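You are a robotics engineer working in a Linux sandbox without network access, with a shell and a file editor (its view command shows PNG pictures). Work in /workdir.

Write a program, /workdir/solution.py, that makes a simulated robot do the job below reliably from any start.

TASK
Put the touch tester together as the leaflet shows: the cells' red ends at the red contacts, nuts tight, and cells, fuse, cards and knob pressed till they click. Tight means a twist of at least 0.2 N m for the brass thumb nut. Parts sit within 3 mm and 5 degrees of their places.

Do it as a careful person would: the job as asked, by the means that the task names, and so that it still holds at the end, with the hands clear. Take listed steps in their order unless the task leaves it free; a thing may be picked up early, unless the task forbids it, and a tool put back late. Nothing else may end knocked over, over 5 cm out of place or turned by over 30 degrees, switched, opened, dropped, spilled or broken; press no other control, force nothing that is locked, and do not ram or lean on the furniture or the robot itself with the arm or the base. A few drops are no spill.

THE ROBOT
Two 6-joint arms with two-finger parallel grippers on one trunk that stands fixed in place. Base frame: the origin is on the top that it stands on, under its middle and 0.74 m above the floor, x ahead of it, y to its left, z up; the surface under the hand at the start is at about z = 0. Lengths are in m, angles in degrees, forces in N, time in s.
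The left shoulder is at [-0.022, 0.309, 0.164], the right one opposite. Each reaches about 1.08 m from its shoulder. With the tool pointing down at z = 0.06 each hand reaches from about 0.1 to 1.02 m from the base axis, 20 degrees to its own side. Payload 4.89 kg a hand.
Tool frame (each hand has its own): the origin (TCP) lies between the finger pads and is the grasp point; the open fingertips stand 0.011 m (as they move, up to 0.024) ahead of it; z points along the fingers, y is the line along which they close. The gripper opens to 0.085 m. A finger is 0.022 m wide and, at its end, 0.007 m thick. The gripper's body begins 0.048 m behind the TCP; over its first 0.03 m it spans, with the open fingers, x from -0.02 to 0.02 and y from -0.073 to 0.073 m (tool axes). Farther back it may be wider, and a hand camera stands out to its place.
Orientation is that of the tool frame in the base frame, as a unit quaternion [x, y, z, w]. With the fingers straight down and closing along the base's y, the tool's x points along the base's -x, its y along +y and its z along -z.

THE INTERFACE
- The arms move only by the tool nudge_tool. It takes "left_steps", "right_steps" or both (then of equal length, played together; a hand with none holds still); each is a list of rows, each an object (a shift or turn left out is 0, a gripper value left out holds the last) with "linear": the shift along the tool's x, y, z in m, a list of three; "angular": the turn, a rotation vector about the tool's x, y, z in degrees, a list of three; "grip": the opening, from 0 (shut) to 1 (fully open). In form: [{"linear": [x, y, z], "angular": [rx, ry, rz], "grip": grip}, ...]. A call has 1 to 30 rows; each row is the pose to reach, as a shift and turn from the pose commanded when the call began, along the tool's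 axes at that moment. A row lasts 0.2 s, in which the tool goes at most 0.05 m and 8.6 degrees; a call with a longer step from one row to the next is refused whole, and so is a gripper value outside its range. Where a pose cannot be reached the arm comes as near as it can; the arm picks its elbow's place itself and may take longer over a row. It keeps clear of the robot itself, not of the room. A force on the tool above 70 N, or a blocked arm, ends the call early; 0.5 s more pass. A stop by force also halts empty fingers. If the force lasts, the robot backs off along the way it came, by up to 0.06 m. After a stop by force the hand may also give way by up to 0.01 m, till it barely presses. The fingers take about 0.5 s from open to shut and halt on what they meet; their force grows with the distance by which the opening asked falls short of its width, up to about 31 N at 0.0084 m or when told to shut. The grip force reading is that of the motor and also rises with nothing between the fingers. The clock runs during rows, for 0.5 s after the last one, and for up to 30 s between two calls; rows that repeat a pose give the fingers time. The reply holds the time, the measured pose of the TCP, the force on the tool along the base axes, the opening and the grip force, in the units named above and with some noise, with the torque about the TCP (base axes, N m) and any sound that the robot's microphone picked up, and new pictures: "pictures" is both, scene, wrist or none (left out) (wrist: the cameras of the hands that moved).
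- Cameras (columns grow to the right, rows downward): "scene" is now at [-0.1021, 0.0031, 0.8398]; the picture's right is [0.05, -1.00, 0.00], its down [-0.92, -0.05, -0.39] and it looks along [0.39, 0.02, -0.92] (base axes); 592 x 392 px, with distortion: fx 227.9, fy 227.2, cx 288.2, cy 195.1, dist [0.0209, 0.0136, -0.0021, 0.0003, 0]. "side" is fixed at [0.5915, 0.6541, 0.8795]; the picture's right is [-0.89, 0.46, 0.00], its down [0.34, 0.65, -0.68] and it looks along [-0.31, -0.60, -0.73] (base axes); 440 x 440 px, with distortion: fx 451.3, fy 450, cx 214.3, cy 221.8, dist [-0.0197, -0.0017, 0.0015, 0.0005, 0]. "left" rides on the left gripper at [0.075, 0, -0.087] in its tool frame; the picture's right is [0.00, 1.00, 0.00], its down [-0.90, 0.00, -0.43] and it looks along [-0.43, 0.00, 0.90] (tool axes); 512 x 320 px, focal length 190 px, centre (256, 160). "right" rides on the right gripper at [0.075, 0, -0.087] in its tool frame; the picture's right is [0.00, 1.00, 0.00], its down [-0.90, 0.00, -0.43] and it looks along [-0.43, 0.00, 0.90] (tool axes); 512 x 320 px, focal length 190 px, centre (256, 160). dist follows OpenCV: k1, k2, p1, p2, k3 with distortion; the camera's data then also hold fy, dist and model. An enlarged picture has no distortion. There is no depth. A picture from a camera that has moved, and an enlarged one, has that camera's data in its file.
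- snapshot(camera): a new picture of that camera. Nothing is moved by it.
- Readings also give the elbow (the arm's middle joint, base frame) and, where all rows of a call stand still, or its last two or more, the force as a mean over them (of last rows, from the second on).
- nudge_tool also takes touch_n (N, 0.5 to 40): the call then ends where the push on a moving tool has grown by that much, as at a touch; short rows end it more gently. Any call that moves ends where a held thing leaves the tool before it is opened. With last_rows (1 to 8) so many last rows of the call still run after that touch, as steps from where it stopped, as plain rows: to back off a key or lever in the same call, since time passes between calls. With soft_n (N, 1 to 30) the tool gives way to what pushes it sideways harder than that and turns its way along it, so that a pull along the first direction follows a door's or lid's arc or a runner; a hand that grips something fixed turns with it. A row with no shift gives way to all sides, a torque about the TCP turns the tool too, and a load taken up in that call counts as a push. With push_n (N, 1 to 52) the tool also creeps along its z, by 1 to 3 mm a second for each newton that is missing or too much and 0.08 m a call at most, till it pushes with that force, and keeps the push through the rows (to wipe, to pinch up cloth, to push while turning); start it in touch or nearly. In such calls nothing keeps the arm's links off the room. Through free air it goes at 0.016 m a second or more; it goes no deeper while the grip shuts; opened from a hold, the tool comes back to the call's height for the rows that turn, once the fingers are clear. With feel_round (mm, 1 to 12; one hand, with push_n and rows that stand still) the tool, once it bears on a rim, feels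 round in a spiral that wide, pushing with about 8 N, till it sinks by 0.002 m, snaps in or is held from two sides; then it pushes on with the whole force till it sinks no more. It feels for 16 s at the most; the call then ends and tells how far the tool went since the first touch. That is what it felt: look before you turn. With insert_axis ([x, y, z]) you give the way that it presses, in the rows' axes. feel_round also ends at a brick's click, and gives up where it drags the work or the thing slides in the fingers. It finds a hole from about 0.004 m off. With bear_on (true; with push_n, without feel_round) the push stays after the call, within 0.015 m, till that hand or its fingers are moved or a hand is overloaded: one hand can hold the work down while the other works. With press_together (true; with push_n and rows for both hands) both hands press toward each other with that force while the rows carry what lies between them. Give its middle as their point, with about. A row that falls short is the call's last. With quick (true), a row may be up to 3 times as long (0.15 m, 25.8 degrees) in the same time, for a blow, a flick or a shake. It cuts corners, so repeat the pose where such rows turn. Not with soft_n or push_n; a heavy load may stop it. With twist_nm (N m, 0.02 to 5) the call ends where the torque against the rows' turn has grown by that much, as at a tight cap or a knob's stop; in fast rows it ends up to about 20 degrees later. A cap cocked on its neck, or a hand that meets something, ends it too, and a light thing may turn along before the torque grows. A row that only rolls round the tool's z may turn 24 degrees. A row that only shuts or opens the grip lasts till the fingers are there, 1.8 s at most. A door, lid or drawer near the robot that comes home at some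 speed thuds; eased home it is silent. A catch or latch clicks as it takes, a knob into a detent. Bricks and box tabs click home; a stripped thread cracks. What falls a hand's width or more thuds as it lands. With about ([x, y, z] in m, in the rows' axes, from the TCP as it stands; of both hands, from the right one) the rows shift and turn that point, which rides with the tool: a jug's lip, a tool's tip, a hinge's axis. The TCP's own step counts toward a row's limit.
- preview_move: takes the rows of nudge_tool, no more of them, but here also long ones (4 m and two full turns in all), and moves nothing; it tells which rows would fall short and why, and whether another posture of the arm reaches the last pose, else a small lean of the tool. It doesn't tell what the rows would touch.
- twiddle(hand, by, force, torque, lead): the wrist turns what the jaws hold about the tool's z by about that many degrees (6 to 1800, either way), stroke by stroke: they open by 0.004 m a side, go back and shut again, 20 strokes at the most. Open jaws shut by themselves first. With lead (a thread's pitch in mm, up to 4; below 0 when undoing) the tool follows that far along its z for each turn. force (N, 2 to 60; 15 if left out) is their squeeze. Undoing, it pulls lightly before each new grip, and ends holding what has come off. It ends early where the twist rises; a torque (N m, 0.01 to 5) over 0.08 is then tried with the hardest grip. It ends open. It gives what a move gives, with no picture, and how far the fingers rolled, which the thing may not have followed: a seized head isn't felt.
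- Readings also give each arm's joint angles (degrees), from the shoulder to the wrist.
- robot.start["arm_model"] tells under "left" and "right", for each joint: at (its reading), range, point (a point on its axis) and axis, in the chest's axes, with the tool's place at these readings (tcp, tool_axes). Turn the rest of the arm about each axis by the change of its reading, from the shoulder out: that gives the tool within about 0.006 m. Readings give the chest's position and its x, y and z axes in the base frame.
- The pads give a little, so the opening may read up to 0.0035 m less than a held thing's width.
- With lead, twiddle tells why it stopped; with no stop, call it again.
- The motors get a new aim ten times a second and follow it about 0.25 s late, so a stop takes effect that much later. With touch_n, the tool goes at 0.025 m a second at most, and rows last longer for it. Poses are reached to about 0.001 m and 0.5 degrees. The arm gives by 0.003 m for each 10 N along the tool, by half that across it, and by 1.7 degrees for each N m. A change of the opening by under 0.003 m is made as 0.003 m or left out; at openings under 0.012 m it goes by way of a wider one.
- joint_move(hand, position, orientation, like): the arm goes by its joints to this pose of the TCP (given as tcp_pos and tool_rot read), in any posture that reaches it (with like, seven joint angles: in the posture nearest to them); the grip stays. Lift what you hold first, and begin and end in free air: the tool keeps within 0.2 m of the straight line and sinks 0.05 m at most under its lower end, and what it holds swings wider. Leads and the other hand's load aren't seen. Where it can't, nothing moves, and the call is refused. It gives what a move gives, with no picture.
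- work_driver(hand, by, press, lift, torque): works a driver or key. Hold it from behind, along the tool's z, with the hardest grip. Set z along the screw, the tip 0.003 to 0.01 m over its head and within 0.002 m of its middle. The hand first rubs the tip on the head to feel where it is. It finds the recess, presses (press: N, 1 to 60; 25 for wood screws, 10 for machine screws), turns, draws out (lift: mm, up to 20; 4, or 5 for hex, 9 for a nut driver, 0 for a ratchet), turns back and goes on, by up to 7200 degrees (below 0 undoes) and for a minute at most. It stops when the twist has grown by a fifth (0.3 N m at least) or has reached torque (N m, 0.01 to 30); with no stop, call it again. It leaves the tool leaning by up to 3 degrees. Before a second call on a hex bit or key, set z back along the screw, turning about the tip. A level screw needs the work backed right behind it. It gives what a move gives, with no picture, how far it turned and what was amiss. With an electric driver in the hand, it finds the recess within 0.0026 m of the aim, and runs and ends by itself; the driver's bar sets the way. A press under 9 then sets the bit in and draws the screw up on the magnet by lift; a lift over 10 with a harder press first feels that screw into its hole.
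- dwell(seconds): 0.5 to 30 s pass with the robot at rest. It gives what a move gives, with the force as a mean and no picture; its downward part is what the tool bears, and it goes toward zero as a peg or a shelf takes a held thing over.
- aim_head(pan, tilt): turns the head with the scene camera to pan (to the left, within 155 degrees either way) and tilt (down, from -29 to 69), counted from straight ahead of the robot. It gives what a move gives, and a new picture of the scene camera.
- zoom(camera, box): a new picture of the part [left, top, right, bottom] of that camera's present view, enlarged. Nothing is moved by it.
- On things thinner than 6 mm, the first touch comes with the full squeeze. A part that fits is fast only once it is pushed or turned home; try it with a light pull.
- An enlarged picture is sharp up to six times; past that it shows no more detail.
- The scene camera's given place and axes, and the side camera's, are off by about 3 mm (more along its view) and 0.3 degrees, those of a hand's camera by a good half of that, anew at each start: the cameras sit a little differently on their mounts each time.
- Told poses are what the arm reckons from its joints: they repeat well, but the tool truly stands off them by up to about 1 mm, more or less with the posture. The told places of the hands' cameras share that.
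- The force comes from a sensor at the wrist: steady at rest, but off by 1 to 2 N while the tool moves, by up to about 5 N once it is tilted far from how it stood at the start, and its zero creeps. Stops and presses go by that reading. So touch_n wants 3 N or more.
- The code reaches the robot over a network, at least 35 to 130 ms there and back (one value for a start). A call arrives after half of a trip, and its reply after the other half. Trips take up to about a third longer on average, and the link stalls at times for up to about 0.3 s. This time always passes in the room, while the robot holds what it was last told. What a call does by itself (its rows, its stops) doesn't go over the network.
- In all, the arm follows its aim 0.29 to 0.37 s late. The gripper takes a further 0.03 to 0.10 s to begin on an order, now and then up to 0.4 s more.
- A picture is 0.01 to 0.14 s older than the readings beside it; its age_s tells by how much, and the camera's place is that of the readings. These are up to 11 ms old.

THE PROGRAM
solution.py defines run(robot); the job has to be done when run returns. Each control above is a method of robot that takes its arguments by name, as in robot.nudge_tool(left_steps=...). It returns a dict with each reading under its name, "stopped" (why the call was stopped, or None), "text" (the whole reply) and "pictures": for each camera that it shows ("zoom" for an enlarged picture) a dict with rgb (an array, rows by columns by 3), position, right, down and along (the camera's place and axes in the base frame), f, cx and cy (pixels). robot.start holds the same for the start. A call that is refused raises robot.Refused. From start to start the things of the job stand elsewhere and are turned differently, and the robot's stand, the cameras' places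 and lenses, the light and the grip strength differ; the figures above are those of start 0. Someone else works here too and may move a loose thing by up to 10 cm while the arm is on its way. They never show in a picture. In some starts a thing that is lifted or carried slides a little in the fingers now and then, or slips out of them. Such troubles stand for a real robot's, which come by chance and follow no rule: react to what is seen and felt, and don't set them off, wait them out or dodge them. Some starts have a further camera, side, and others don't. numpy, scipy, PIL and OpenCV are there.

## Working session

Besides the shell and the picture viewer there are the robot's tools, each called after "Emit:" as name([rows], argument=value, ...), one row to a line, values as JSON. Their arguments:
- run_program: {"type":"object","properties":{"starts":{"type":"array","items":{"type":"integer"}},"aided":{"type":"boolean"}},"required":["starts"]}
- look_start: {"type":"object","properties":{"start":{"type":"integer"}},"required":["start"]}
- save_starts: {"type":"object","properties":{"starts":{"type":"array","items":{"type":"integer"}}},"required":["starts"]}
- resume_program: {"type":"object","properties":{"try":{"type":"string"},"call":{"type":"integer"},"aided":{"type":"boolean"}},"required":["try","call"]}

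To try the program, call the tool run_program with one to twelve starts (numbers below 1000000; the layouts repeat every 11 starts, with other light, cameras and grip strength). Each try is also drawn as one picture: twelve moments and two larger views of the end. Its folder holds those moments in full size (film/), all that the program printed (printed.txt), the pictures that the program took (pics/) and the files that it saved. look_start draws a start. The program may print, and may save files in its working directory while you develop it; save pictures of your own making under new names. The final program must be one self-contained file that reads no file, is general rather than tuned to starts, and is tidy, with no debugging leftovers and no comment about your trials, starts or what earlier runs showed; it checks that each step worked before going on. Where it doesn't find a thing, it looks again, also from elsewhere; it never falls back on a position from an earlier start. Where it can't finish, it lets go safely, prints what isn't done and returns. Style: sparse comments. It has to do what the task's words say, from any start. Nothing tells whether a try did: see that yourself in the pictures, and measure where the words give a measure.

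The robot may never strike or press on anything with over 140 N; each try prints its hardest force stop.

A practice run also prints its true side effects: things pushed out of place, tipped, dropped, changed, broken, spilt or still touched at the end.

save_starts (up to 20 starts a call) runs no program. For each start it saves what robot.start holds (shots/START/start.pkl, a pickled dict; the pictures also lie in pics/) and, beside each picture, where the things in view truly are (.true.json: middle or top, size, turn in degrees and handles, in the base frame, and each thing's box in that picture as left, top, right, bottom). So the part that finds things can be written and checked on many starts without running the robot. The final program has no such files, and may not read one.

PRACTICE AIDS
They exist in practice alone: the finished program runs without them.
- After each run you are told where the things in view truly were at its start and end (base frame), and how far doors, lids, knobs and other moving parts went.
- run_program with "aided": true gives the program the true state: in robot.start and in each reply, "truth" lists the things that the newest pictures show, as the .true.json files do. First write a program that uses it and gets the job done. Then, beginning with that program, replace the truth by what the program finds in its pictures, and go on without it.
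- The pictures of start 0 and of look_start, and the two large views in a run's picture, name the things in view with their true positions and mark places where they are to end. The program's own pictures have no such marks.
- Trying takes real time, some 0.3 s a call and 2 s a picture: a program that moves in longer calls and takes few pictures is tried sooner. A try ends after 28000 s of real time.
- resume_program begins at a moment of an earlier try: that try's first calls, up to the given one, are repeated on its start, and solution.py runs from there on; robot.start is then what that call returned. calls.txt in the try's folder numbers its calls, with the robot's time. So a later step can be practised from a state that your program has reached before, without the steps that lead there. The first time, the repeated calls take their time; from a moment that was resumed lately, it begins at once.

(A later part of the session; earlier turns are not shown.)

View /workdir/v/m.png

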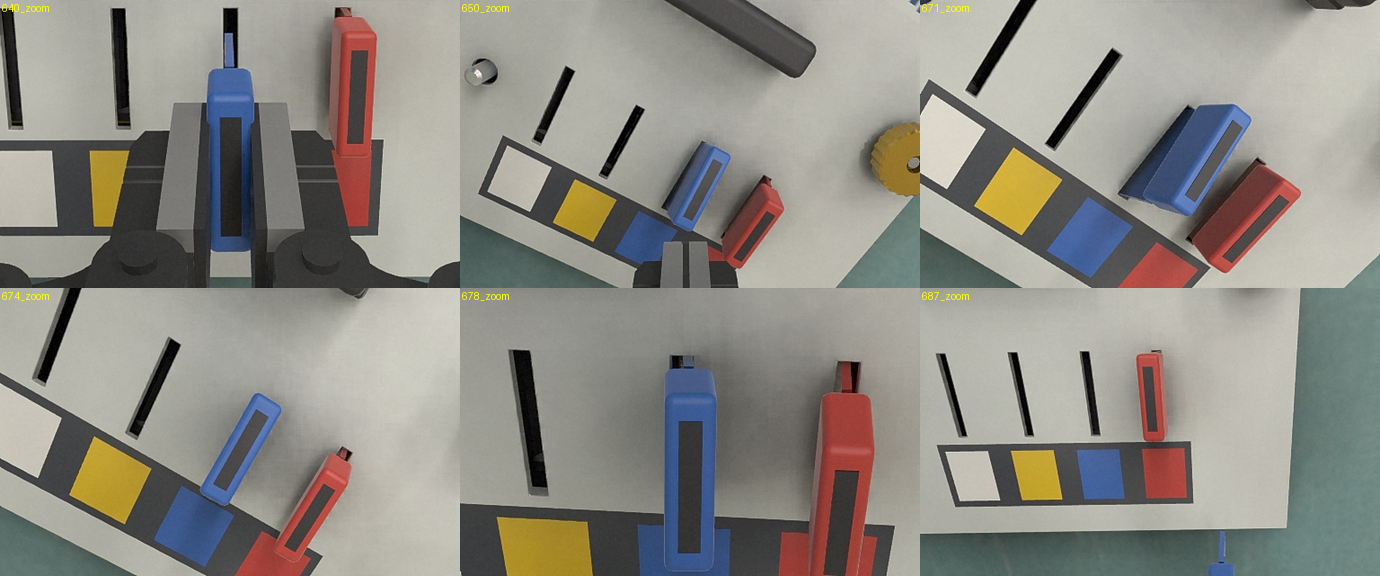

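```bash
cd /workdir && cat src/g_work.py; cat exp/trace.py exp/full.py exp/dev.py
```

```text
# ---------------------------------------------------------------- handling the parts

SLIDES = ((0, 0, 0), (4, 0, 0), (-4, 0, 0), (0, 5, 0), (0, 0, 9), (0, 0, -9))


class Hands(Bench):
    """Takes, carries and lets go."""

    def sharpen(self, arm, thing):
        """A last look before a grip, from the posture that will take the thing."""
        view = self.study(arm, thing, thing.bounds(0.008))
        if not shows([view], thing.kind, thing.T):
            raise Setback(f"the {thing.kind.name} is no longer where it was")
        T, score = refine([view], thing.kind, thing.T, (3, 3, 0.1, 0.5, 0.5, 1.5), 1.8 * MM)
        if score > 0.25 and gap(T, thing.T)[0] < 4 * MM:
            thing.T = at_rest(thing.kind, T, self.others(thing))

    def close_on(self, arm, thing, grip, goal):
        ends = apply(arm.T, [p for p in pad_points(arm.width) if p[2] > (tip(arm.width) - 7) * MM])
        if arm.T[2, 3] - goal[2, 3] > 2.5 * MM or arm.pinch(grip.width):
            suspect = self.room.from_rests(ends) < 2 * MM
            thing.bumps.append(ends[suspect] if suspect.any() else ends)
            thing.doubts = max(0, thing.doubts) + 1
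            raise Setback(f"the fingers met something beside the {thing.kind.name}")
        if not grip.holds(arm):
            thing.misses += arm.width < 1
            raise Setback(f"the {thing.kind.name} did not come between the pads")
        self.room.remove(thing, lifted=True)
        thing.misses, thing.bumps, thing.balky = 0, [], False
        arm.load, arm.grasp = (thing, squared(inv(arm.T) @ thing.T, grip)), grip

    def take(self, arm, thing, grip, way):
        turn = inv(thing.T) @ way.part
        self.use(arm).fingers(way.opening)
        self.tried[arm, grip] += 1
        if not arm.go(shifted(way.T, arm.upward(way.T) * RISE), [way.T]):
            self.tried[arm] += 1
            raise Setback(f"there is no way to the {thing.kind.name}")
        self.sharpen(arm, thing)
        thing.T = thing.T @ turn
        goal = thing.T @ grip.T
        try:
            arm.line(arm.sink(goal, (0.042, 0.034)), 0.004, hold=1, touch_n=6)
            self.close_on(arm, thing, grip, goal)
        except Setback:
            arm.fingers(way.opening)
            raise
        finally:
            self.lift(arm)
        still_held(arm)

    def slide(self, arm, thing, grip, end):
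        """Slides a thing along its floor under the shut fingers."""
        start = thing.T @ grip.T
        self.use(arm).fingers(0)
        self.tried["slide"] += 1
        if not arm.go(shifted(start, arm.upward(start) * RISE), [start]):
            raise Setback(f"there is no way to the {thing.kind.name}")
        arm.line(shifted(arm.sink(start, (0.03, 0.02)), -arm.upward(start) * 0.006), 0.001, hold=1, touch_n=3)
        if abs(arm.T[2, 3] - start[2, 3] + 2 * MM) < 3 * MM:
            arm.line(shifted(pose(arm.T[:3, 3], arm.aim[:3, :3]), -EZ * 1.8 * MM), hold=1)
            start = arm.T
            arm.line(end @ inv(thing.T) @ arm.aim, 0.003, hold=1, touch_n=9)
            thing.T = arm.T @ inv(start) @ thing.T
        thing.doubts, thing.bumps = -2, []
        self.lift(arm)

    def lift(self, arm):
        """Goes up, first a little aside where the load would catch on something."""
        start, up, options = arm.aim.copy(), arm.upward(arm.aim), [EZ * 0]
        if arm.load:
            options += [rot(EZ * a) @ EX * r for r in (0.008, 0.016, 0.028, 0.045) for a in range(0, 360, 30)]
        paths = [[shifted(start, up * z + k * aside) for z, k in ((0.012, 0), (0.018, 1), (RISE, 1), (0.09, 1))]
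                 for aside in options]

        def room(path):
            poses = np.vstack([straight(a, b, 0.008) for a, b in zip(path, path[1:])])
            if arm.load is None or not within_limits(arm.chain.solve(poses)).all():
                return -1.0
            points = arm.balls(poses, arm.width, arm.load)[0][:, -len(arm.load[0].kind.hull):]
            return min(0.005, self.room.distance(points.reshape(-1, 3), (Room.RESTS, Room.TABLE)).min())

        path = paths[0] if room(paths[0]) > 0.002 else max(paths, key=room)
        arm.play([T for a, b in zip([start] + path, path[:3]) for T in straight(a, b, 0.008)[1:]])

    def gauge(self, arm):
        """Looks how the load really sits between the pads, where it may have slid."""
        thing, held = still_held(arm)
        thing.T, kind = arm.T @ held, thing.kind
        view = arm.look(np.vstack([apply(thing.T, kind.hull) + (0, 0, z) for z in (0.004, -0.008)]), 1.2)
        pivot = pose(apply(held, arm.grasp.centre))
        fits = []
        for (x, z, turn), play in itertools.product(SLIDES, (0.05, 6) if kind.standing else [6]):
            start = view.tool @ pivot @ at(x, 0, z, rot(EY * turn)) @ inv(pivot) @ held
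            slack = (4, 0.3, 4, 0.5, play, 5 if len(kind.phases) > 1 else 0.5)
            T, score = refine([view], kind, start, slack, 1.5 * MM, view.tool[:3, :3], kind.shape)
            # A card is taken for turned only if that shows plainly, since it jams when it is set in askew.
            handicap = 0.03 * bool(x or z or turn) + 0.1 * bool(kind.standing and (turn or play > 1))
            fits.append((score * agreement([view], kind, T[None])[0] ** 0.3 - handicap, T))
        score, T = max(fits, key=lambda f: f[0])
        # One picture tells little about a shift along its line of sight, unless the thing has plainly slid.
        centre = apply(T, arm.grasp.centre)
        ray, slide = unit(centre - view.eye), centre - apply(view.tool @ held, arm.grasp.centre)
        trust = np.clip(np.linalg.norm(np.cross(slide, ray)) / (2.5 * MM), 0.25, 1)
        arm.load = (thing, inv(view.tool) @ shifted(T, -(1 - trust) * (slide @ ray) * ray))
        return score

    def pass_on(self, giver, grip):
        """The other hand takes the load over."""
        taker, (thing, held) = giver.other, giver.load
        opening = grip.width + 9
        taker.fingers(opening)
        for hold, meet in itertools.islice(meetings(giver, held, grip), 8):
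            if self.use(giver).go(hold) and taker.go(meet @ at(z=-55), [meet]):
                break
        else:
            raise Setback("the hands cannot meet")
        self.gauge(giver)
        thing.T, views = giver.T @ giver.load[1], []
        for side in (-28, 28):
            spot = meet @ at(0, side, -50)
            if taker.free(spot[None])[0]:
                taker.line(spot, hold=1)
                views.append(taker.look(thing.bounds(0.006), 1.1))
                views[-1].screens.append((finger_shape(giver.width), giver.T))
        T, score = refine(views, thing.kind, thing.T, (2, 2, 2, 1, 1, 1), 2 * MM, shape=thing.kind.shape)
        if score > 0.25 and gap(T, thing.T)[0] < 4 * MM:
            thing.T = T
        goal = shifted(meet, apply(thing.T, grip.centre) - apply(meet @ inv(grip.T), grip.centre))
        taker.line(goal @ at(z=-22))
        taker.line(goal, 0.004, hold=1, touch_n=4)
        taker.fingers(0)
        if not grip.holds(taker):
            taker.fingers(opening)
            taker.line(meet @ at(z=-55))
            raise Setback(f"the {thing.kind.name} was missed in passing it on")
        taker.load, taker.grasp, giver.load = (thing, squared(inv(taker.T) @ thing.T, grip)), grip, None
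        giver.fingers(giver.width + 9)
        giver.line(giver.aim @ at(z=-55))
        self.use(taker)

    def let_go(self, arm, opening):
        thing, held = arm.load
        thing.T = arm.T @ held
        arm.fingers(opening)
        arm.load = None
        self.room.things.append(thing)

    def lay_down(self, arm, ways):
        """Puts the load on the mat by the first of some ways that is open."""
        thing = arm.load[0]
        self.use(arm)
        way = next((w for w in itertools.islice(filter(None, ways), 6) if arm.go(shifted(w.T, EZ * RISE), [w.T])), None)
        if way is None:
            raise Setback(f"there is nowhere to lay the {thing.kind.name} down")
        self.gauge(arm)
        goal = shifted(way.T, -EZ * apply(way.T @ arm.load[1], thing.kind.hull)[:, 2].min())
        arm.line(shifted(goal, EZ * 0.022), 0.008)
        arm.line(shifted(goal, -EZ * min(0.003, max(0.0, apply(goal, pad_points(arm.width))[:, 2].min()))), 0.0015, touch_n=4)
        still_held(arm)
        self.let_go(arm, way.opening)
        self.lift(arm)


def still_held(arm):
    if not arm.grasp.holds(arm):
        raise Setback(f"the {arm.load[0].kind.name} slipped out of the fingers")
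    return arm.load


def squared(held, grip):
    """Where a thing's pose in the tool frame ends up once the pads have centred it."""
    closing = held[:3, :3] @ grip.T[:3, 1]
    centre = apply(held, grip.centre)
    R = rot(np.degrees(np.cross(closing, EY))) @ held[:3, :3]
    return pose(centre * (1, 0, 1) - R @ grip.centre, R)

def rel(arm, goal): return '%s F %s' % (((arm.T[:3, 3] - goal[:3, 3]) * 1000).round(1), np.round(arm.force, 1))
def wrap(cls, name, after):
    f = getattr(cls, name)
    def g(self, *a, **k):
        pre = self.face().T.copy() if name == 'register' else None
        r = f(self, *a, **k); s = after(self, r, *a, **({'pre': pre} if pre is not None else {}))
        if s: print(s)
        return r
    setattr(cls, name, g)
def err(b, t):
    c = [np.array(x[0]) for x in tr(b, t.kind.name)]
    return min(((t.middle * 1000 - x).round(1) for x in c), key=np.linalg.norm) if c else '?'
def _sink(self, r, goal, h): self.goal = goal
wrap(Arm, 'sink', _sink)
wrap(Job, 'inspect', lambda b, r, t, arm, *a: f' [{b.spy.n}] inspect {t.kind.name} {arm.name} {r} {ps(t.T)} err {err(b, t)}')
wrap(Job, 'search', lambda b, r, kind, *a: f' [{b.spy.n}] search {kind.name} {(apply(r, kind.shape.middle) * 1000).round()} up {r[2, :3].round(2)} true {tr(b, kind.name)}')
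def _gauge(b, r, arm):
    t = arm.load[0]; t.T = arm.T @ arm.load[1]; c = apply(arm.load[1], arm.grasp.centre) - apply(inv(arm.grasp.T), arm.grasp.centre)
    return f' [{b.spy.n}] gauge {r:.2f} slide {(c * 1000).round(1)} {rotvec((arm.load[1] @ arm.grasp.T)[:3, :3]).round(1)} err {err(b, t)}'
wrap(Job, 'gauge', _gauge)
wrap(Job, 'take', lambda b, r, arm, t, grip, way: f' [{b.spy.n}] took {arm.name} w{grip.width}/{arm.width:.1f} lean {lean(way.T):.0f} c{way.cost:.0f}')
wrap(Job, 'lay_down', lambda b, r, arm, w: f' [{b.spy.n}] laid down at {(arm.T[:2, 3] * 1000).round()}')
wrap(Job, 'pass_on', lambda b, r, arm, g: f' [{b.spy.n}] passed w{arm.other.width:.1f}')
wrap(Job, 'register', lambda b, r, v, pre: gap(pre, b.face().T)[0] > 0.0009 and f' [{b.spy.n}] unit moved {ps(inv(pre) @ b.face().T)}')
wrap(Job, 'insert', lambda b, r, arm, place: f' [{b.spy.n}] insert {r} touch {arm.touch} end {rel(arm, arm.goal)} {arm.sounds}')
wrap(Job, 'press', lambda b, r, t: f' [{b.spy.n}] pressed {b.worker.name} {b.worker.touch} clicked {t.caught}')
wrap(Job, 'observe', lambda b, r, t, v: f' [{b.spy.n}] observe {r is not None and ps(r)}')
def state(robot, path):
    b = load_state(Job, robot, path); b.chassis = [t for t in b.room.things if t.kind.name == 'chassis'][0]
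    for t in b.room.things:
        if t.seat is not None: t.seat = min((s for n, s in STEPS if n == t.kind.name), key=lambda s: np.abs(s - t.seat).sum())
    return b
def steps(b, ks):
    for k in ks:
        print('##', k, STEPS[k][0]); b.install(*STEPS[k]); save_state(b, 's%d' % (k + 1))

_line = Arm.line
def line(self, goal, *a, **k):
    r = _line(self, goal, *a, **k)
    if k.get('touch_n') and hasattr(self, 'goal'): self.touch = rel(self, self.goal)
    return r
Arm.line = line
wrap(Job, 'aim_at', lambda b, r, arm, way, seat: r is not seat and f' [{b.spy.n}] pin at {ps(inv(seat) @ r)}')
_rec = Job.recover
def recover(b):
    _rec(b); print('   (touch', [getattr(a, 'touch', '') for a in b.arms], 'w', [round(a.width, 1) for a in b.arms], ')')
Job.recover = recover
wrap(Job, 'slide', lambda b, r, arm, t, grip, end: f' [{b.spy.n}] slid {arm.name} to {ps(t.T)} wanted {ps(end)} F {arm.force.round(1)}')
_best = Planner.best
def best(self):
    t0 = time.process_time(); p = _best(self)
    print('  plan', p and ('slide' if p.slide is not None else 'stage' if p.staging else 'pass' if p.meeting else 'direct', p.arm.name, 'w%.1f' % p.grip.width, 'g%.0f t%.0f' % (p.grip.cost, p.take.cost)), '%.0fs' % (time.process_time() - t0), 'at', ps(inv(Job.me.chassis.T) @ self.thing.T))
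    return p
Planner.best = best

_run = run; _init = Job.__init__; _install = Job.install
def __init__(self, robot): _init(self, robot); self.spy = robot; Job.me = self
Job.__init__ = __init__
def install(self, name, seat):
    k = len(STEPS) - len(self.pending); print('##', k, name); _install(self, name, seat); save_state(self, 's%d' % (k + 1))
Job.install = install
class OverBudget(Exception): pass
_find = Job.find
def find(self, *a):
    if time.time() - self.t0 > globals().get('BUDGET', 4000): raise OverBudget()
    return _find(self, *a)
Job.find = find
def run(robot):
    Job.t0 = time.time()
    import io, contextlib, traceback
    spy = Spy(robot); spy.echo = True; t0 = time.time()
    class Log:
        f = open('log.txt', 'w'); short = []
        def write(s, x):
            s.f.write(x); s.f.flush()
            if x.startswith(('Trying', 'Stopped', 'In leaving')): s.short.append(x[:110])
        def flush(s): pass
    with contextlib.redirect_stdout(Log()):
        try: _run(spy)
        except Exception: print('Stopped CRASH ' + traceback.format_exc()[-90:]); print(traceback.format_exc())
    pickle.dump(EVENTS, open('events.pkl', 'wb'))
    print('left', len(Job.me.pending), 'setbacks', len(Log.short), 'real', round(time.time() - t0), [x[:60] for x in Log.short if x.startswith('Stopped')])


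import pickle, os, time
class Spy:
    """dev wrapper: counts calls, optional echo"""
    def __init__(self, robot, first=0):
        self.r, self.n, self.echo, self.start, self.Refused, self.last = robot, first, False, robot.start, robot.Refused, robot.start
    def __getattr__(self, name):
        f = getattr(self.r, name)
        def g(**k):
            try: r = f(**k)
            except self.Refused as x:
                print('refused', name, x); raise
            self.n += 1
            if 'truth' in r: self.truth = r['truth']
            if name == 'preview_move':
                if 'every row is in reach' not in r['text']: print('preview:', r['text'][:160].replace('\n', ' '))
            elif name != 'zoom':
                self.last = r
                extra = [l for l in r['text'].split('\n') if not l.startswith(('t:', 'left_', 'right_', 'left joints', 'right joints', 'chest', 'head pan'))]
                extra = [l for l in extra if 'as much as was asked' not in l and not l.startswith(('hardest press', 'stops so far'))]
                if extra and (self.echo or r['stopped']): print('  [%d]' % self.n, name, '|', ' / '.join(extra)[:500])
            return r
        return g
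def save_state(b, name):
    st = dict(n=b.spy.n, room=(b.room.mat, b.room.wall, b.room.cartons, b.room.leaflet),
              things=[(t.kind.name, t.T, t.seat) for t in b.room.things],
              arms=[dict(correction=a.correction, mount=a.mount, mat=a.mat, aim=a.aim) for a in b.arms],
              extra={k: v for k, v in vars(b).items() if isinstance(v, (int, float))})
    pickle.dump(st, open(name + '.st', 'wb'))
    print('==', name, b.spy.n)
def load_state(cls, robot, path):
    st = pickle.load(open(path, 'rb')); spy = Spy(robot, st['n'])
    class R: pass
    base = pickle.load(open('/workdir/shots/0/start.pkl', 'rb'))
    spy.start = {**base, **{k: v for k, v in robot.start.items() if k not in ('pictures',)}}
    b = cls(spy); b.spy = spy
    b.room.mat, b.room.wall, b.room.cartons, b.room.leaflet = st['room']; b.room.chart([])
    for n, T, seat in st['things']:
        t = Thing(KINDS[n], T); t.seat = seat; b.room.add(t, [])
    for a, d in zip(b.arms, st['arms']):
        vars(a).update(d)
        if gap(a.aim, a.T)[0] > 0.0015: a.aim = a.T.copy()
    vars(b).update(st['extra'])
    return b
def ps(T): return '%s %s' % ((T[:3, 3] * 1000).round(1), rotvec(T[:3, :3]).round(1))
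TN={'cover':'tester cover','chassis':'touch tester chassis','board':'main board','cell':'cell','nut':'brass thumb nut','knob':'round knob','fuse':'fuse'}
def tr(b, name):
    return [((np.array(t['centre']) * 1000).round(1).tolist(), round(t.get('yaw', 0), 1), t.get('tilt')) for t in getattr(b.spy, 'truth', []) if t['name'] == TN.get(name, name.replace(' card', ' model card'))]
```

```bash
cd /workdir && cp solution.py sol_046.py && cat src/c_arms.py
```

```text
# ---------------------------------------------------------------- kinematics and clearance

UPPER, FORE, WRIST, TOOL, OFFSET = 0.425, 0.392, 0.1, 0.242, 0.134
LOWEST = np.array([-165, -90, 12, -60, 22, -168])
HIGHEST = np.array([165, 105, 157.5, 265, 158, 168])
CAMERA = at(75, 0, -87.8, np.array([[0, -0.9027, -0.4303], [1, 0, 0], [0, -0.4303, 0.9027]]))
COLLAR = 0.1
STAND = np.array([[0, 0, 0, 0, 0, 0.06, 0.048], [0.035, 0, 0.095, -0.08, 0, 0.095, 0.028],
                  [0, 0, 0.1, -0.15, 0, 0.8, 0.022]])


def ball_gaps(centres, radii, capsules):
    """Least gap between spheres (n, k, 3) and capsules (n or 1, m, 7), for each n."""
    a, run = capsules[:, None, :, :3], capsules[:, None, :, 3:6] - capsules[:, None, :, :3]
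    to = centres[:, :, None] - a
    t = np.clip((to * run).sum(-1) / np.maximum((run * run).sum(-1), 1e-9), 0, 1)
    return (np.linalg.norm(to - t[..., None] * run, axis=-1) - radii[:, None] - capsules[:, None, :, 6]).min((1, 2))


class Chain:
    """One arm with its elbow up; the left one is the mirror image of the right."""

    def __init__(self, base):
        self.flip = np.array([1.0, -np.sign(base[1]), 1.0])
        self.base = np.asarray(base, float)

    def links(self, q):
        """Capsules (n, 8, 7) from the foot to the flange, and tool poses (n, 4, 4)."""
        pan, lift, elbow, wrist, bend, roll = np.radians(np.atleast_2d(q)).T[:, :, None]
        out = np.cos(pan) * EX + np.sin(pan) * EY
        side = np.cos(pan) * EY - np.sin(pan) * EX

        def along(a):
            return np.cos(a) * EZ + np.sin(a) * out

        hub = self.base * self.flip + 0 * out
        shoulder = hub + 0.138 * side
        joint = shoulder + UPPER * along(lift)
        first = joint - 0.131 * side + FORE * along(lift + elbow)
        second = first + 0.127 * side
        reach = along(lift + elbow - wrist + np.pi / 2)
        third = second + WRIST * reach
        z = np.cos(bend) * side + np.sin(bend) * along(lift + elbow - wrist + np.pi)
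        x = -np.cos(roll) * reach - np.sin(roll) * np.cross(z, reach)
        T = np.tile(np.eye(4), (len(z), 1, 1))
        T[:, :3, :3] = np.stack([x, np.cross(z, x), z], -1) * self.flip[:, None] * self.flip
        T[:, :3, 3] = (third + TOOL * z) * self.flip
        bones = [(hub - 0.164 * EZ, hub - 0.13 * EZ, 0.075), (hub - 0.1 * EZ, hub + 0.02 * EZ, 0.06),
                 (shoulder - 0.1 * side, shoulder + 0.02 * side, 0.06), (shoulder, joint, 0.052),
                 (joint - 0.13 * side, joint + 0.01 * side, 0.057), (joint - 0.131 * side, first, 0.04),
                 (first - 0.02 * side, second, 0.042), (second - 0.01 * reach, third + 0.01 * reach, 0.042),
                 (third - 0.02 * z, third + 0.09 * z, 0.042)]
        capsules = [np.column_stack([a * self.flip, b * self.flip, np.full(len(z), r)]) for a, b, r in bones]
        return np.stack(capsules, 1), T

    def solve(self, poses):
        """Joint angles (n, 6) for tool poses; NaN where there are none within the limits."""
        poses = np.asarray(poses).reshape(-1, 4, 4)
        x, z = poses[:, :3, 0] * self.flip, poses[:, :3, 2] * self.flip
        centre = (poses[:, :3, 3] - self.base) * self.flip - TOOL * z
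        with np.errstate(invalid="ignore", divide="ignore"):
            pan = np.arctan2(centre[:, 1], centre[:, 0]) - np.arcsin(OFFSET / np.hypot(centre[:, 0], centre[:, 1]))
            out = np.cos(pan)[:, None] * EX + np.sin(pan)[:, None] * EY
            bend = np.arccos(np.clip((z * np.cross(EZ, out)).sum(1), -1, 1))
            pitch = np.arctan2((z * out).sum(1), z[:, 2]) - np.pi / 2
            reach = np.cos(pitch)[:, None] * EZ + np.sin(pitch)[:, None] * out
            rest = centre - WRIST * reach
            u, v = (rest * out).sum(1), rest[:, 2]
            elbow = np.arccos((u * u + v * v - UPPER ** 2 - FORE ** 2) / (2 * UPPER * FORE))
            lift = np.arctan2(u, v) - np.arctan2(FORE * np.sin(elbow), UPPER + FORE * np.cos(elbow))
            roll = np.arctan2((x * np.cross(reach, z)).sum(1), -(x * reach).sum(1))
            q = np.degrees(np.column_stack([pan, lift, elbow, lift + elbow - pitch + np.pi / 2, bend, roll]))
            q[:, 3] = (q[:, 3] + 76) % 360 - 76
        return q


def within_limits(q):
    return np.all((q >= LOWEST) & (q <= HIGHEST), axis=-1)


def arm_balls(capsules):
    """Spheres along the links beyond the shoulder."""
    counts = {3: 5, 4: 3, 5: 7, 6: 3, 7: 3, 8: 3}
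    spots = [(k, t) for k, n in counts.items() for t in np.linspace(0, 1, n)]
    index, t = np.array([k for k, _ in spots]), np.array([t for _, t in spots])[None, :, None]
    return capsules[:, index, :3] * (1 - t) + capsules[:, index, 3:6] * t, capsules[0, index, 6]


def between(A, B, count):
    """Poses on the straight way from A to B, both included."""
    t = np.linspace(0, 1, count + 1)[:, None]
    poses = np.tile(np.eye(4), (count + 1, 1, 1))
    poses[:, :3, 3] = A[:3, 3] + (B[:3, 3] - A[:3, 3]) * t
    poses[:, :3, :3] = A[:3, :3] @ Rotation.from_rotvec(rotvec(A[:3, :3].T @ B[:3, :3]) * t, degrees=True).as_matrix()
    return poses


def straight(A, B, step=0.01, turn=3.0):
    distance, degrees = gap(A, B)
    return between(A, B, max(1, math.ceil(max(distance / step, degrees / turn))))


def paced(poses, step, turn):
    """Thins out a dense path into rows."""
    rows, last = [], poses[0]
    for here, ahead in zip(poses[1:], poses[2:]):
        distance, degrees = gap(last, ahead)
        if distance > step or degrees > turn:
            rows.append(here)
            last = here
    return rows + [poses[-1]]


class Setback(Exception):
    """A move or a look did not work out; the step may be tried again."""


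class Impasse(Exception):
    """The job cannot be finished."""


class Arm:
    """One arm with its gripper and camera."""

    def __init__(self, robot, name, room):
        self.robot, self.name, self.room = robot, name, room
        start = robot.start
        self.chain = Chain(np.add(start["arm_model"][name]["point"][0], start["chest position"]))
        room.feet.append(self.chain.base)
        self.other = None
        self.load = self.grasp = None
        self.mat = None
        self.sounds = ""
        self.correction = np.eye(4)
        self.note(start)
        self.aim = self.T.copy()
        self.home = pose(np.array([0.4, -0.52, 0.35]) * self.chain.flip, DOWN)
        self.at_home = self.body(self.chain.solve(self.home), 85)
        self.mount = inv(self.T) @ View(start["pictures"][name]).told

    def note(self, reply):
        name = self.name
        self.T = pose(reply[name + "_tcp_pos"], Rotation.from_quat(reply[name + "_tool_rot"]).as_matrix())
        self.width = reply[name + "_gripper_width"] / MM
        self.force = np.array(reply.get(name + "_mean force", reply[name + "_ft_force"]))

    def call(self, tool, **arguments):
        reply = getattr(self.robot, tool)(**arguments)
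        for arm in (self, self.other):
            arm.note(reply)
        self.sounds += " ".join(line for line in reply["text"].split("\n") if line.startswith("heard"))
        return reply

    def rows(self, poses, widths=()):
        rows, last = [], np.zeros(3)
        for step in (inv(self.aim) @ T for T in poses):
            turn = rotvec(step[:3, :3])
            last = min(turn, turn - 360 * unit(turn + 1e-12), key=lambda v: np.linalg.norm(v - last))
            rows.append(dict(linear=step[:3, 3].tolist(), angular=last.tolist()))
        for row, width in zip(rows, widths):
            row["grip"] = float(np.clip(width / 85.0, 0, 1))
        return rows

    def play(self, poses, widths=(), **options):
        """Runs through the poses, the first of them with these openings; returns why it stopped early, if it did."""
        for k in range(0, len(poses), 30):
            part = poses[k:k + 30]
            reply = self.call("nudge_tool", **{self.name + "_steps": self.rows(part, widths[k:])}, **options)
            self.aim = part[-1].copy()
            distance, degrees = gap(self.aim, self.T)
            if reply["stopped"] or options.get("push_n") or distance > 0.015 or degrees > 3:
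                self.aim = self.T.copy() if degrees > 1.5 else pose(self.T[:3, 3], self.aim[:3, :3])
                return reply["stopped"] or "fell short"
        return None

    def line(self, goal, step=0.02, hold=0, **options):
        return self.play(list(straight(self.aim, goal, step, 6.0)[1:]) + [goal] * hold, **options)

    def fingers(self, width):
        return self.play([self.aim] * 4, [width] * 4)

    def pinch(self, width):
        """Shuts the fingers in steps on something that wide; returns why they stopped early, if they did."""
        widths = [*np.arange(self.width - 4, max(width, 13), -4), 0, 0, 0, 0]
        return self.play([self.aim] * len(widths), widths, touch_n=20)

    def roll_to(self, goal):
        """Moves by the joints to a pose close by that differs mainly by the roll of the wrist."""
        start, end = self.chain.solve([self.aim, goal])
        self.play([*self.chain.links(np.linspace(start, end, 2 + int(abs(end - start)[5] / 7))[1:])[1], goal])

    def pause(self, seconds=0.5):
        self.call("dwell", seconds=seconds)

    def upward(self, T):
        """The way up from a tool pose; beside the arm's foot it slants back, clear of the collar."""
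        near = np.linalg.norm(T[..., :2, 3] - self.chain.base[:2], axis=-1, keepdims=True) < COLLAR + 0.035
        return EZ - 0.5 * near * T[..., :3, 2] * (1, 1, 0)

    def sink(self, goal, heights):
        """Comes down over a pose in stages and learns how far the arm stands off its aim; returns what to aim at."""
        aim, up = goal, self.upward(goal)
        for height in heights:
            self.line(shifted(aim, up * height), 0.008, hold=1)
            here = shifted(self.T, up * (goal[2, 3] - self.T[2, 3]))
            aim = blend([aim] + [goal @ inv(here) @ aim] * 3)
        return aim

    # ---- clearance and routes

    def balls(self, poses, width, load=None):
        centres, radii = gripper_balls(width)
        if load is not None:
            thing, held = load
            centres = np.vstack([centres, apply(held, thing.kind.hull)])
            radii = np.concatenate([radii, np.zeros(len(thing.kind.hull))])
        return placed(poses, centres), radii

    def body(self, q=None, width=None):
        """Capsules that stand for the whole arm."""
        capsules, T = self.chain.links(self.chain.solve(self.T) if q is None else q)
        centres, radii = self.balls(T, width or self.width, self.load)
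        return np.vstack([capsules[0], np.column_stack([centres[0], centres[0], radii])])

    def own_gaps(self, q, width, load=None, partner=None, meeting=False):
        """Gaps to the robot's own body, beyond what its controller insists on."""
        capsules, T = self.chain.links(q)
        hand, limb = self.balls(T, width, load), arm_balls(capsules)
        partner = self.other.body() if partner is None else partner
        return np.min([ball_gaps(*hand, capsules[:, :4]) - 0.016, ball_gaps(*hand, STAND[None]) - 0.004,
                       ball_gaps(*hand, capsules[:, 5:6]) - 0.01,
                       ball_gaps(limb[0][:, -6:], limb[1][-6:], capsules[:, :4]) - 0.02,
                       ball_gaps(*limb, STAND[None]) - 0.012, ball_gaps(*limb, partner[None]) - 0.025,
                       ball_gaps(*limb, partner[None, 2:4]) - 0.034, ball_gaps(*hand, partner[None, 2:4]) - 0.038,
                       ball_gaps(*hand, partner[None, :9]) - 0.025,
                       ball_gaps(*hand, partner[None, 9:]) - (-1.0 if meeting else 0.008)], axis=0)

    def room_gaps(self, q, width, load=None, skip=(), pads=True):
        capsules, T = self.chain.links(q)
        hand, limb = self.balls(T, width, load), arm_balls(capsules)
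        first = 0 if pads else 14
        centres = np.concatenate([hand[0][:, first:], limb[0][:, 4:]], axis=1)
        radii = np.concatenate([hand[1][first:], limb[1][4:] + 0.008])
        return (self.room.distance(centres.reshape(-1, 3), skip).reshape(len(T), -1) - radii).min(1)

    def free(self, poses, margin=0.012, load=None, width=None):
        """Which tool poses can be held with room to spare."""
        q = self.chain.solve(poses)
        good = within_limits(q)
        width = self.width if width is None else width
        if good.any():
            good[good] = (self.own_gaps(q[good], width, load) > 0) & (self.room_gaps(q[good], width, load) > margin)
        return good

    def ways(self, start, goal):
        """Dense joint paths from one pose to another, the plainest first."""
        def by_line(A, B):
            return self.chain.solve(straight(A, B))

        def by_joints(A, B):
            a, b = self.chain.solve([A, B])
            span = np.abs(b - a) / (0.9, 0.9, 0.9, 1.5, 1.5, 2.5)
            return np.linspace(a, b, 2 + int(np.nan_to_num(span).max()))

        def outward(T, z):
            away = unit((T[:3, 3] - self.chain.base) * (1, 1, 0))
            near = max(0.0, 0.3 - (T[:3, 3] - self.chain.base) @ away)
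            rise = max(0.0, z - T[2, 3])
            return shifted(T, EZ * rise + away * min(near, rise))

        for z in (0.0, 0.12, 0.17, 0.24, 0.34):
            A, B = outward(start, z), outward(goal, z)
            for method in (by_line, by_joints):
                yield np.vstack([by_line(start, A), method(A, B), by_line(B, goal)])
        rolls = self.chain.solve([start, goal])[:, 5]
        chance = np.random.default_rng(0)
        for k in range(120):
            A, B = outward(start, chance.uniform(0, 0.3)), outward(goal, chance.uniform(0, 0.3))
            q = np.nan_to_num(self.chain.solve([A, B])).mean(0) + chance.normal(0, (12, 12, 12, 15, 15, 0))
            q[5] = chance.uniform(rolls.min(), rolls.max())
            via = self.chain.links(np.clip(q, LOWEST, HIGHEST))[1][0]
            yield np.vstack([by_line(start, A), by_joints(A, via), by_joints(via, B), by_line(B, goal)])

    def route(self, goal):
        """Clear paths to a pose: first those with ample room, then the widest of the tight ones."""
        tight = []
        for q in self.ways(self.aim, goal):
            beyond = np.maximum(LOWEST - q, q - HIGHEST)
            if not np.all(beyond < np.maximum(beyond[0], 0) + 1.5) or np.abs(np.diff(q, axis=0)).max() > 12:
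                continue
            T = self.chain.links(q)[1]
            from_ends = np.linalg.norm(T[:, :3, 3] - T[[0, -1], None, :3, 3], axis=2)
            abroad = np.linalg.norm(T[:, :2, 3] - T[[0, -1], None, :2, 3], axis=2).min(0) > 0.05
            centres, radii = self.balls(T[abroad], self.width, self.load)
            height = (centres[..., 2] - radii).min(initial=1.0)
            if height < 0.055:
                continue

            def clear(gaps, margin, widening):
                return np.all(gaps >= np.minimum(margin, (gaps[[0, -1], None] - 1.5 * MM + widening * from_ends).min(0)))

            room, own = self.room_gaps(q, self.width, self.load), self.own_gaps(q, self.width, self.load)
            T[0], T[-1] = self.aim, goal
            if height > 0.07 and clear(room, 0.018, 0.1) and clear(own, 0.003, 0.1):
                yield T
            elif clear(room, 0.006, 0) and clear(own, -0.008, 0):
                tight.append((-np.minimum(room, 0.018).mean() - np.minimum(own, 0).min(), T))
        yield from (T for _, T in sorted(tight, key=lambda t: t[0]))

    def allowed(self, path, further=()):
        """Asks the controller whether it can follow a path and then go on through some poses."""
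        scale = 1.0
        while len(rows := paced(path, 0.05 * scale, 12 * scale) + list(further)) > 30:
            scale *= 1.3
        try:
            return "every row is in reach" in self.robot.preview_move(**{self.name + "_steps": self.rows(rows)})["text"]
        except self.robot.Refused:
            return False

    def go(self, goal, further=()):
        """Travels through free air; returns False, without moving, if there is no way."""
        for path in itertools.islice(self.route(goal), 3):
            if self.allowed(path, further):
                rows = paced(path, 0.03 if self.load else 0.045, 8.0)
                stopped = self.play(rows + [goal])
                if stopped:
                    raise Setback(f"the {self.name} arm was stopped on its way: {stopped}")
                self.trim()
                return True
        return False

    def trim(self):
        """Keeps the tracked aim from drifting away from the readings."""
        distance, degrees = gap(self.aim, self.T)
        if distance > 1.5 * MM or degrees > 0.9:
            goal, self.aim = self.aim, self.T.copy()
            self.line(goal, hold=1)

    # ---- camera

    def picture(self, *boxes):
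        """An enlarged picture of one part of the camera's view, or of four that make up the whole."""
        shots = [self.robot.zoom(camera=self.name, box=[float(b) for b in box])["pictures"]["zoom"] for box in boxes]
        tiles = [np.asarray(shot["rgb"]) for shot in shots]
        rgb = np.vstack([np.hstack(tiles[:2]), np.hstack(tiles[2:])]) if len(tiles) == 4 else tiles[0]
        view = View({**shots[0], "rgb": rgb}, self.correction)
        view.tool = view.told @ inv(self.mount)
        view.screens = [(gripper_shape(self.width), view.tool), *self.room.backdrop()]
        view.bars = np.vstack([STAND, self.body()[:7], self.other.body()[:9]])
        if self.mat is not None:
            paint(view, self.mat)
        return view

    def overview(self):
        return self.picture(*[(x, y, x + 256, y + 160) for y in (0, 160) for x in (0, 256)])

    def look(self, points, spare=1.3, most=6.0):
        """An enlarged picture of the part of the view that holds the points."""
        local = apply(inv(self.T @ self.mount @ self.correction), np.atleast_2d(points))
        pixels = np.clip(local[:, :2] / np.maximum(local[:, 2:], 0.01) * 190.4 + (256, 160), 0, (512, 320))
        low, high = pixels.min(0), pixels.max(0)
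        share = ((high - low) / (512, 320)).max() * spare
        if share > 0.75:
            return self.overview()
        half = np.array([256, 160]) * max(share, 1 / most)
        middle = np.clip((low + high) / 2, half, (512, 320) - half)
        return self.picture([*(middle - half), *(middle + half)])

    def viewpoints(self, point, distance, taken):
        """Tool poses with a clear sight of a point, apart from the eyes `taken`; the handiest first."""
        away = heading(point - self.chain.base)
        leans = [(0, 0), (15, 0), (30, 0), (45, 0), (25, 50), (25, -50), (20, 180)]
        poses, costs = [], []
        for (lean, swing), yaw, side in itertools.product(leans, range(0, 360, 30), (-0.3, 0, 0.3)):
            R = frame(rot(EZ * (away + swing)) @ rot(EY * lean) @ -EZ, rot(EZ * yaw) @ EX)
            poses.append(pose(point - R @ (CAMERA[:3, 3] + distance * unit((-0.27, side, 1))), R))
            costs.append(lean + (0 if taken or side else 10))
        poses = np.array(poses)
        eyes = (poses @ CAMERA)[:, :3, 3]
        q = self.chain.solve(poses)
        travel = np.abs(q - self.chain.solve(self.T)) @ (0.3, 0.2, 0.2, 0.2, 0.2, 0.15)
        costs = costs + travel + [2 * max(0.0, angle(eye - point, EZ) - 25) for eye in eyes]
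        good = self.free(poses, 0.02) & [all(angle(eye - point, old - point) > 28 for old in taken) for eye in eyes]
        for k in np.argsort(np.where(good, costs, 1e9))[:good.sum()]:
            bars = np.vstack([STAND, self.chain.links(q[k])[0][0, :6], self.other.body()])
            above = point + np.linspace(0.06, distance, 8)[:, None] * unit(eyes[k] - point)
            if sight_gaps(eyes[k], point[None], bars)[0] > 0.012 and self.room.distance(above).min() > 0.008:
                yield poses[k]

    def calibrate(self):
        """Finds how the camera really sits on its mount, from the look of the fingers."""
        sights = []
        for width in (85, 50, 14):
            self.fingers(width)
            self.pause()
            for side in ((-1, 1) if width > 20 else (0,)):
                spot = np.array([4, side * (self.width / 2 + 3), tip(self.width) - 14]) * MM
                view = self.look(apply(self.T, spot), most=3.6)
                view.screens = []
                sights.append((view, finger_shape(self.width), inv(self.T) @ view.told))
        self.mount = blend([mount for _, _, mount in sights])
        for view, _, _ in sights:
            view.T = self.mount
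        shapes = [shape for _, shape, _ in sights]
        views, T, score = [view for view, _, _ in sights], np.eye(4), 0.0
        for step, width in ((2.2, 12), (0.7, 5)):
            offsets = np.array([p for p in grid(*[(0, -step, step)] * 3) if not (p[0] and p[1])]) * (1, 1, 2) * MM
            fits = [fit(views, shapes, shifted(T, self.mount[:3, :3] @ offset), (4, 4, 4, 0.2, 0.2, 0.2), width)
                    for offset in offsets]
            T, score = max(fits + [(T, score)], key=lambda f: f[1])
        self.correction = inv(self.mount) @ inv(T) @ self.mount
        return score
```

```bash
cd /workdir && cat src/f_plan.py | sed -n 1,140p; grep -n "CARD\|card" src/b_parts.py src/b_partskinds.py; ./build.sh exp/dev.py exp/trace.py exp/rec.py exp/full.py
```

```text
# ---------------------------------------------------------------- grips and seats

RISE = 0.05
STAGING, AWKWARD = 45, 55
TILTS = (0, 10, -10, 20, -20, 30, -30, 38, -38, 45, 52, 60)
PAD = np.array([p for p in grid([0, *np.arange(-11, 11.1, 0.5)], [0], np.arange(0, -37.5, -0.5))
                if math.hypot(max(abs(p[0]) - 6.5, 0), max(p[2] + 4.5, 0)) < 4.6])


class Grip:
    """The tool's pose in a part's frame. The pads close along `closing` round `centre`, reach `depth` past it
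    along `inward`, and are tilted about the closing line; a positive tilt has the camera on the upper side.
    `give` is how much narrower the part may become by turning between them."""

    def __init__(self, closing, inward, centre, depth, width, cost, tilt, give=0.0):
        level = frame(inward, np.cross(closing, inward))
        pad = PAD @ rot(EY * tilt).T
        pad[:, 2] += depth - pad[:, 2].max()
        section = pad[np.abs(pad[:, 2]) < 0.6, 0]
        pad[:, 0] -= (section.min() + section.max()) / 2
        R = level @ rot(EY * tilt)
        self.T = at(*(centre + level @ pad[0] - R[:, 2] * tip(width)), R)
        self.centre, self.width, self.cost = centre * MM, width, cost + max(0.1 * tilt, -0.4 * tilt)
        self.least, self.sound = max(0.4 * (width - give), width - give - 4), True

    def holds(self, arm):
        return self.least < arm.width < self.width + 2

    def askew(self, width):
        """What is left of the grip once the part has shifted in it; it will only do for laying it down."""
        grip = copy.copy(self)
        grip.least, grip.width, grip.sound = 0.5, max(width, self.width), False
        return grip


def grips(*specs, tilts=TILTS):
    return [Grip(closing * k, inward, np.array(centre, float), depth, width, cost, tilt)
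            for closing, inwards, centre, depth, width, cost in specs
            for inward in inwards for k in (1, -1) for tilt in tilts]


def makeshifts(thing):
    """Grips from above, all round a thing as it lies, that will do for taking it elsewhere."""
    shape, R = thing.kind.shape, thing.T[:3, :3]
    ends = shape.points[shape.ends.T] - shape.middle
    points = np.linspace(*ends, 16).reshape(-1, 3) @ R.T / MM
    frames = [rot(EZ * (heading(R[:, np.argmin(np.abs(R[2]))]) + yaw)) for yaw in np.arange(0, 180, 7.5)]
    for offset in (0, 2, -2, 4, -4, 8, -8, 14, -14, 22, -22):
        slices = [[p[np.abs(p[:, 0] - offset) < half] for half in (7, 11)] for p in points @ frames]
        widths = np.array([np.ptp(p[:, 1]) if len(p) and p[:, 0].min() < offset < p[:, 0].max() else 99 for p, _ in slices])
        settled = widths
        for k in (1, -1) * 8:
            settled = np.where(np.roll(widths, k) < widths + 0.05, np.minimum(settled, np.roll(settled, k)), settled)
        for axes, (p, wider), width, give in zip(R.T @ frames, slices, widths, widths - settled):
            # Between slanting sides the thing would be squeezed out.
            if width < 78 and max(wider[:, 1].max() - p[:, 1].max(), p[:, 1].min() - wider[:, 1].min()) < 1.1:
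                sides = [p[np.abs(p[:, 1] - y) < 0.7] for y in (p[:, 1].min(), p[:, 1].max())]
                level, top = min(side[:, 2].mean() for side in sides), min(side[:, 2].max() for side in sides)
                deep = level - np.clip(level - points[:, 2].min() - 0.3, 0.7, 3)
                for bottom, k, tilt in itertools.product((deep, top - 4.5) if top > deep + 5.5 else (deep,), (1, -1), (0, 20, -20, 38)):
                    depth = np.clip(level - bottom, 0.7, 3)
                    centre = shape.middle / MM + axes @ (offset, np.mean([side[:, 1].mean() for side in sides]), bottom + depth)
                    cost = 20 + 15 * (bottom > deep) + abs(offset) + 3 * give
                    yield Grip(k * axes[:, 1], -axes[:, 2], centre, depth, width, cost, tilt, give)


def fingertips(thing):
    """Places for the shut fingers just over the top of a thing as it lies."""
    R = thing.T[:3, :3]
    points = thing.kind.shape.points @ R.T / MM
    crown = points[points[:, 2] > points[:, 2].max() - 1]
    top = (crown.min(0) + crown.max(0)) / 2 * (1, 1, 0) + EZ * (points[:, 2].max() + 2)
    for yaw, shift, tilt in itertools.product(range(0, 360, 30), [EZ * 0, *ring(0, 0, 4, 0, 4), EX * 7, EX * -7], (0, 20, -20)):
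        axes = rot(EZ * (heading(R[:, np.argmin(np.abs(R[2]))]) + yaw))
        yield Grip(R.T @ axes[:, 1], -R[2], R.T @ (top + axes @ shift), 0, 0, 2 * np.linalg.norm(shift), tilt)


class Fitting:
    """How a kind of part is held and put in; lengths are given in millimetres.

    turns: leave it as it is. lying: how it is laid down. aslant: attitudes from which it topples to lie so.
    giving, taking: grips for passing it from hand to hand.
    hover, entry, inside: heights above its seat at which it is clear of the tester, meets its mouth, and is surely in.
    asides: shifts of the hand that show the seat. top: where it is pressed. push: the force that leads it in."""

    def __init__(self, grips, turns, lying, hover, entry, inside, top=None, giving=(), taking=(),
                 asides=((-30, 32), (-30, -32)), push=10.0, aslant=()):
        self.grips, self.turns, self.lying, self.giving, self.taking = grips, turns, lying, giving, taking
        self.hover, self.entry, self.inside, self.top = hover * MM, entry * MM, inside * MM, top and top * MM
        self.asides, self.push, self.aslant = asides, push, aslant


ASLANT = [rot(EY * 28) @ R for R in (EDGEWAYS, HEADLONG, np.eye(3))]
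FITTINGS = {
    "board": Fitting(grips((EY, [-EZ], (6, 0, 8), 4.5, 38.1, 0), (EY, [-EZ], (-22, 0, 8), 4.5, 38.1, 25),
                           (EX, [-EZ], (6, 0, 8), 3.5, 9.1, 15)),
                     turns(EZ, [0]), at(), 52, 7, 3.5, asides=((0, 25), (0, -25))),
    "cell": Fitting(grips((EY, [-EZ], (0, 0, 0), 6, 18, 0), (EY, [-EZ], (0, 0, 0), 3.5, 18, 10),
                          (EY, [-EZ], (16, 0, 0), 5, 18, 20), (EY, [-EZ], (-16, 0, 0), 5, 18, 20),
                          (EY, [-EZ], (25, 0, 0), 4, 18, 35), (EY, [-EZ], (-25, 0, 0), 4, 18, 35),
                          (EY, [-EZ], (0, 0, 0), 1.8, 18, 45), (EX, [-EZ], (0, 0, 0), 5, 65, 10)),
                    turns(EX, range(0, 360, 15)), at(z=9), 55, 15, 7.5, top=9, aslant=[rot(EY * 62), rot(EY * -62)]),
    "fuse": Fitting(grips((EY, [EX, -EX], (0, 0, 13.7), 2, 19, 0), (EY, [-EZ, EZ], (0, 0, 13.7), 4, 19, 0),
                          (EX, [-EZ, EZ], (0, 0, 13.7), 2, 4.6, 0), (EX, [EY, -EY], (0, 0, 14.5), 3, 4.6, 5),
                          (EZ, [EX, -EX], (0, 0, 9.9), 2.6, 19.85, 15)),
                    turns(EZ, (0, 180)), at(z=2.3, R=SIDEWAYS), 57, 8, 7, top=19.85, push=14, aslant=ASLANT,
                    giving=grips((EY, [EX, -EX], (0, 0, 2), 2.1, 19, 0), tilts=[0])
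                    + grips((EY, [EZ], (0, 0, 10), 3, 19, 0), (EY, [EZ], (0, 0, 2), 2.2, 15, 20)),
                    taking=grips((EX, [-EZ], (0, 0, 17), 2.6, 4.6, 0), tilts=[0])),
    "cover": Fitting(grips((EY, [-EZ], (0, -30, 22.5), 17, 11.6, 0), (EX, [-EZ], (0, -30, 18), 12.5, 64, 40)),
                     turns(EZ, [0]), at(), 34, 16, 6, asides=((0, 100), (0, -100), (-110, 0))),
    "nut": Fitting(grips((EY, [-EZ], (0, 0, 9.5), 5.5, 25.4, 0)), turns(EZ, range(0, 360, 15)), at(), 30, 12.5, 8.5,
                   giving=grips((EY, [EZ], (0, 0, 7.5), 2.5, 25.4, 0))
                   + grips((EY, [EX], (0, 0, -2), 4, 25.4, 0), tilts=[0]),
                   taking=grips((EX, [-EZ], (0, 0, 10.5), 3, 25.4, 0), tilts=[0])),
    "card": Fitting(grips((EX, [-EZ], (0, 0, 34), 6, 8.1, 0), (EX, [EY, -EY, EZ], (0, 0, 35), 4, 8.1, 20),
                          (EY, [-EZ, EZ], (0, 0, 34), 6, 30, 20), (EY, [EX, -EX], (0, 0, 34), 3, 30, 20)),
                    turns(EZ, (0, 180)), at(z=4.05, R=SIDEWAYS), 55, 19, 9, top=42, push=14, aslant=ASLANT,
                    giving=grips((EY, [EX, -EX], (0, 0, 22), 3, 30, 0), (EY, [EX, -EX], (0, 0, 10), 3, 30, 10), tilts=[0]),
                    taking=grips((EX, [-EZ], (0, 0, 38), 3, 8.1, 0), tilts=[0])),
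    "knob": Fitting(grips((EY, [-EZ], (0, 0, 9), 5, 21.7, 0)), turns(EZ, range(0, 360, 20)), at(), 35, 11, 9, top=16, push=14,
                    giving=grips((EY, [EZ], (0, 0, 4), 2.7, 21.7, 0))
                    + grips((EY, [EX], (0, 0, -4.5), 4, 21.7, 0), tilts=[0]),
                    taking=grips((EX, [-EZ], (0, 0, 12), 3, 21.7, 0), tilts=[0]))}


def fitting(thing):
    return FITTINGS[thing.kind.name.split()[-1]]


def pad_points(width):
    """Points on the fingers' ends, in the tool frame."""
    rim = [(x, 0) for x in (0, 3.3, 6.5)] + [(8.2, 0.35), (9.7, 1.3), (10.65, 2.8)] + [(11, z) for z in range(5, 36, 5)]
    points = [(x, y, z) for x, z in rim for y in (0, 3.3, 6.6)]
    points += [(x, y, z) for x in (0, 3.5, 7) for y, z in ((11.55, 6.4), (13.55, 11.4), (13.55, 18), (13.55, 25))]
    points = np.array(points) * (1, 1, -1) + (0, width / 2, tip(width))
    return np.vstack([points * (i, j, 1) for i in (-1, 1) for j in (-1, 1)]) * MM

src/b_parts.py:84:def card_blade(foot):
src/b_parts.py:97:CARD_HEAD = rounded(-4.05, 4.05, -15, 15, 26, 42, 1.9)
src/b_parts.py:105:CARD_TAG, CARD_CONTACTS = rect(-1.82, 1.82, -11, 11, 42.05), rect(-12.9, 12.9, 1.1, 7, 0.87)[:, [2, 0, 1]]
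src/b_parts.py:106:CARD = Shape([card_blade(0)], [CARD_TAG, CARD_CONTACTS, CARD_CONTACTS * (-1, -1, 1)], [CARD_HEAD])
src/b_parts.py:107:STANDING_CARD = Shape([card_blade(14)], [CARD_TAG], [CARD_HEAD])
src/b_partskinds.py:7:CARD_COLOURS = {"red": RED, "blue": BLUE, "yellow": YELLOW, "white": WHITE}
src/b_partskinds.py:75:         [(colour, grid((x - 5, x + 5), (57, 69), [3])) for x, colour in zip(SLOTS, CARD_COLOURS.values())]
src/b_partskinds.py:79:               *[(colour, rect(x - 9, x + 9, 52, 74, 3)) for x, colour in zip(SLOTS, CARD_COLOURS.values())]]),
src/b_partskinds.py:91:    *[Kind(name + " card", CARD, [(colour, [(0, 0, 23), (0, 0, 35), (0, 0, 41)], (90, 2000))]
src/b_partskinds.py:96:           core=(colour, CARD_HEAD), coat=[(colour, np.vstack([CARD_HEAD, card_blade(0)]))], standing=STANDING_CARD,
src/b_partskinds.py:98:      for name, colour in CARD_COLOURS.items()],
2686 solution.py
```

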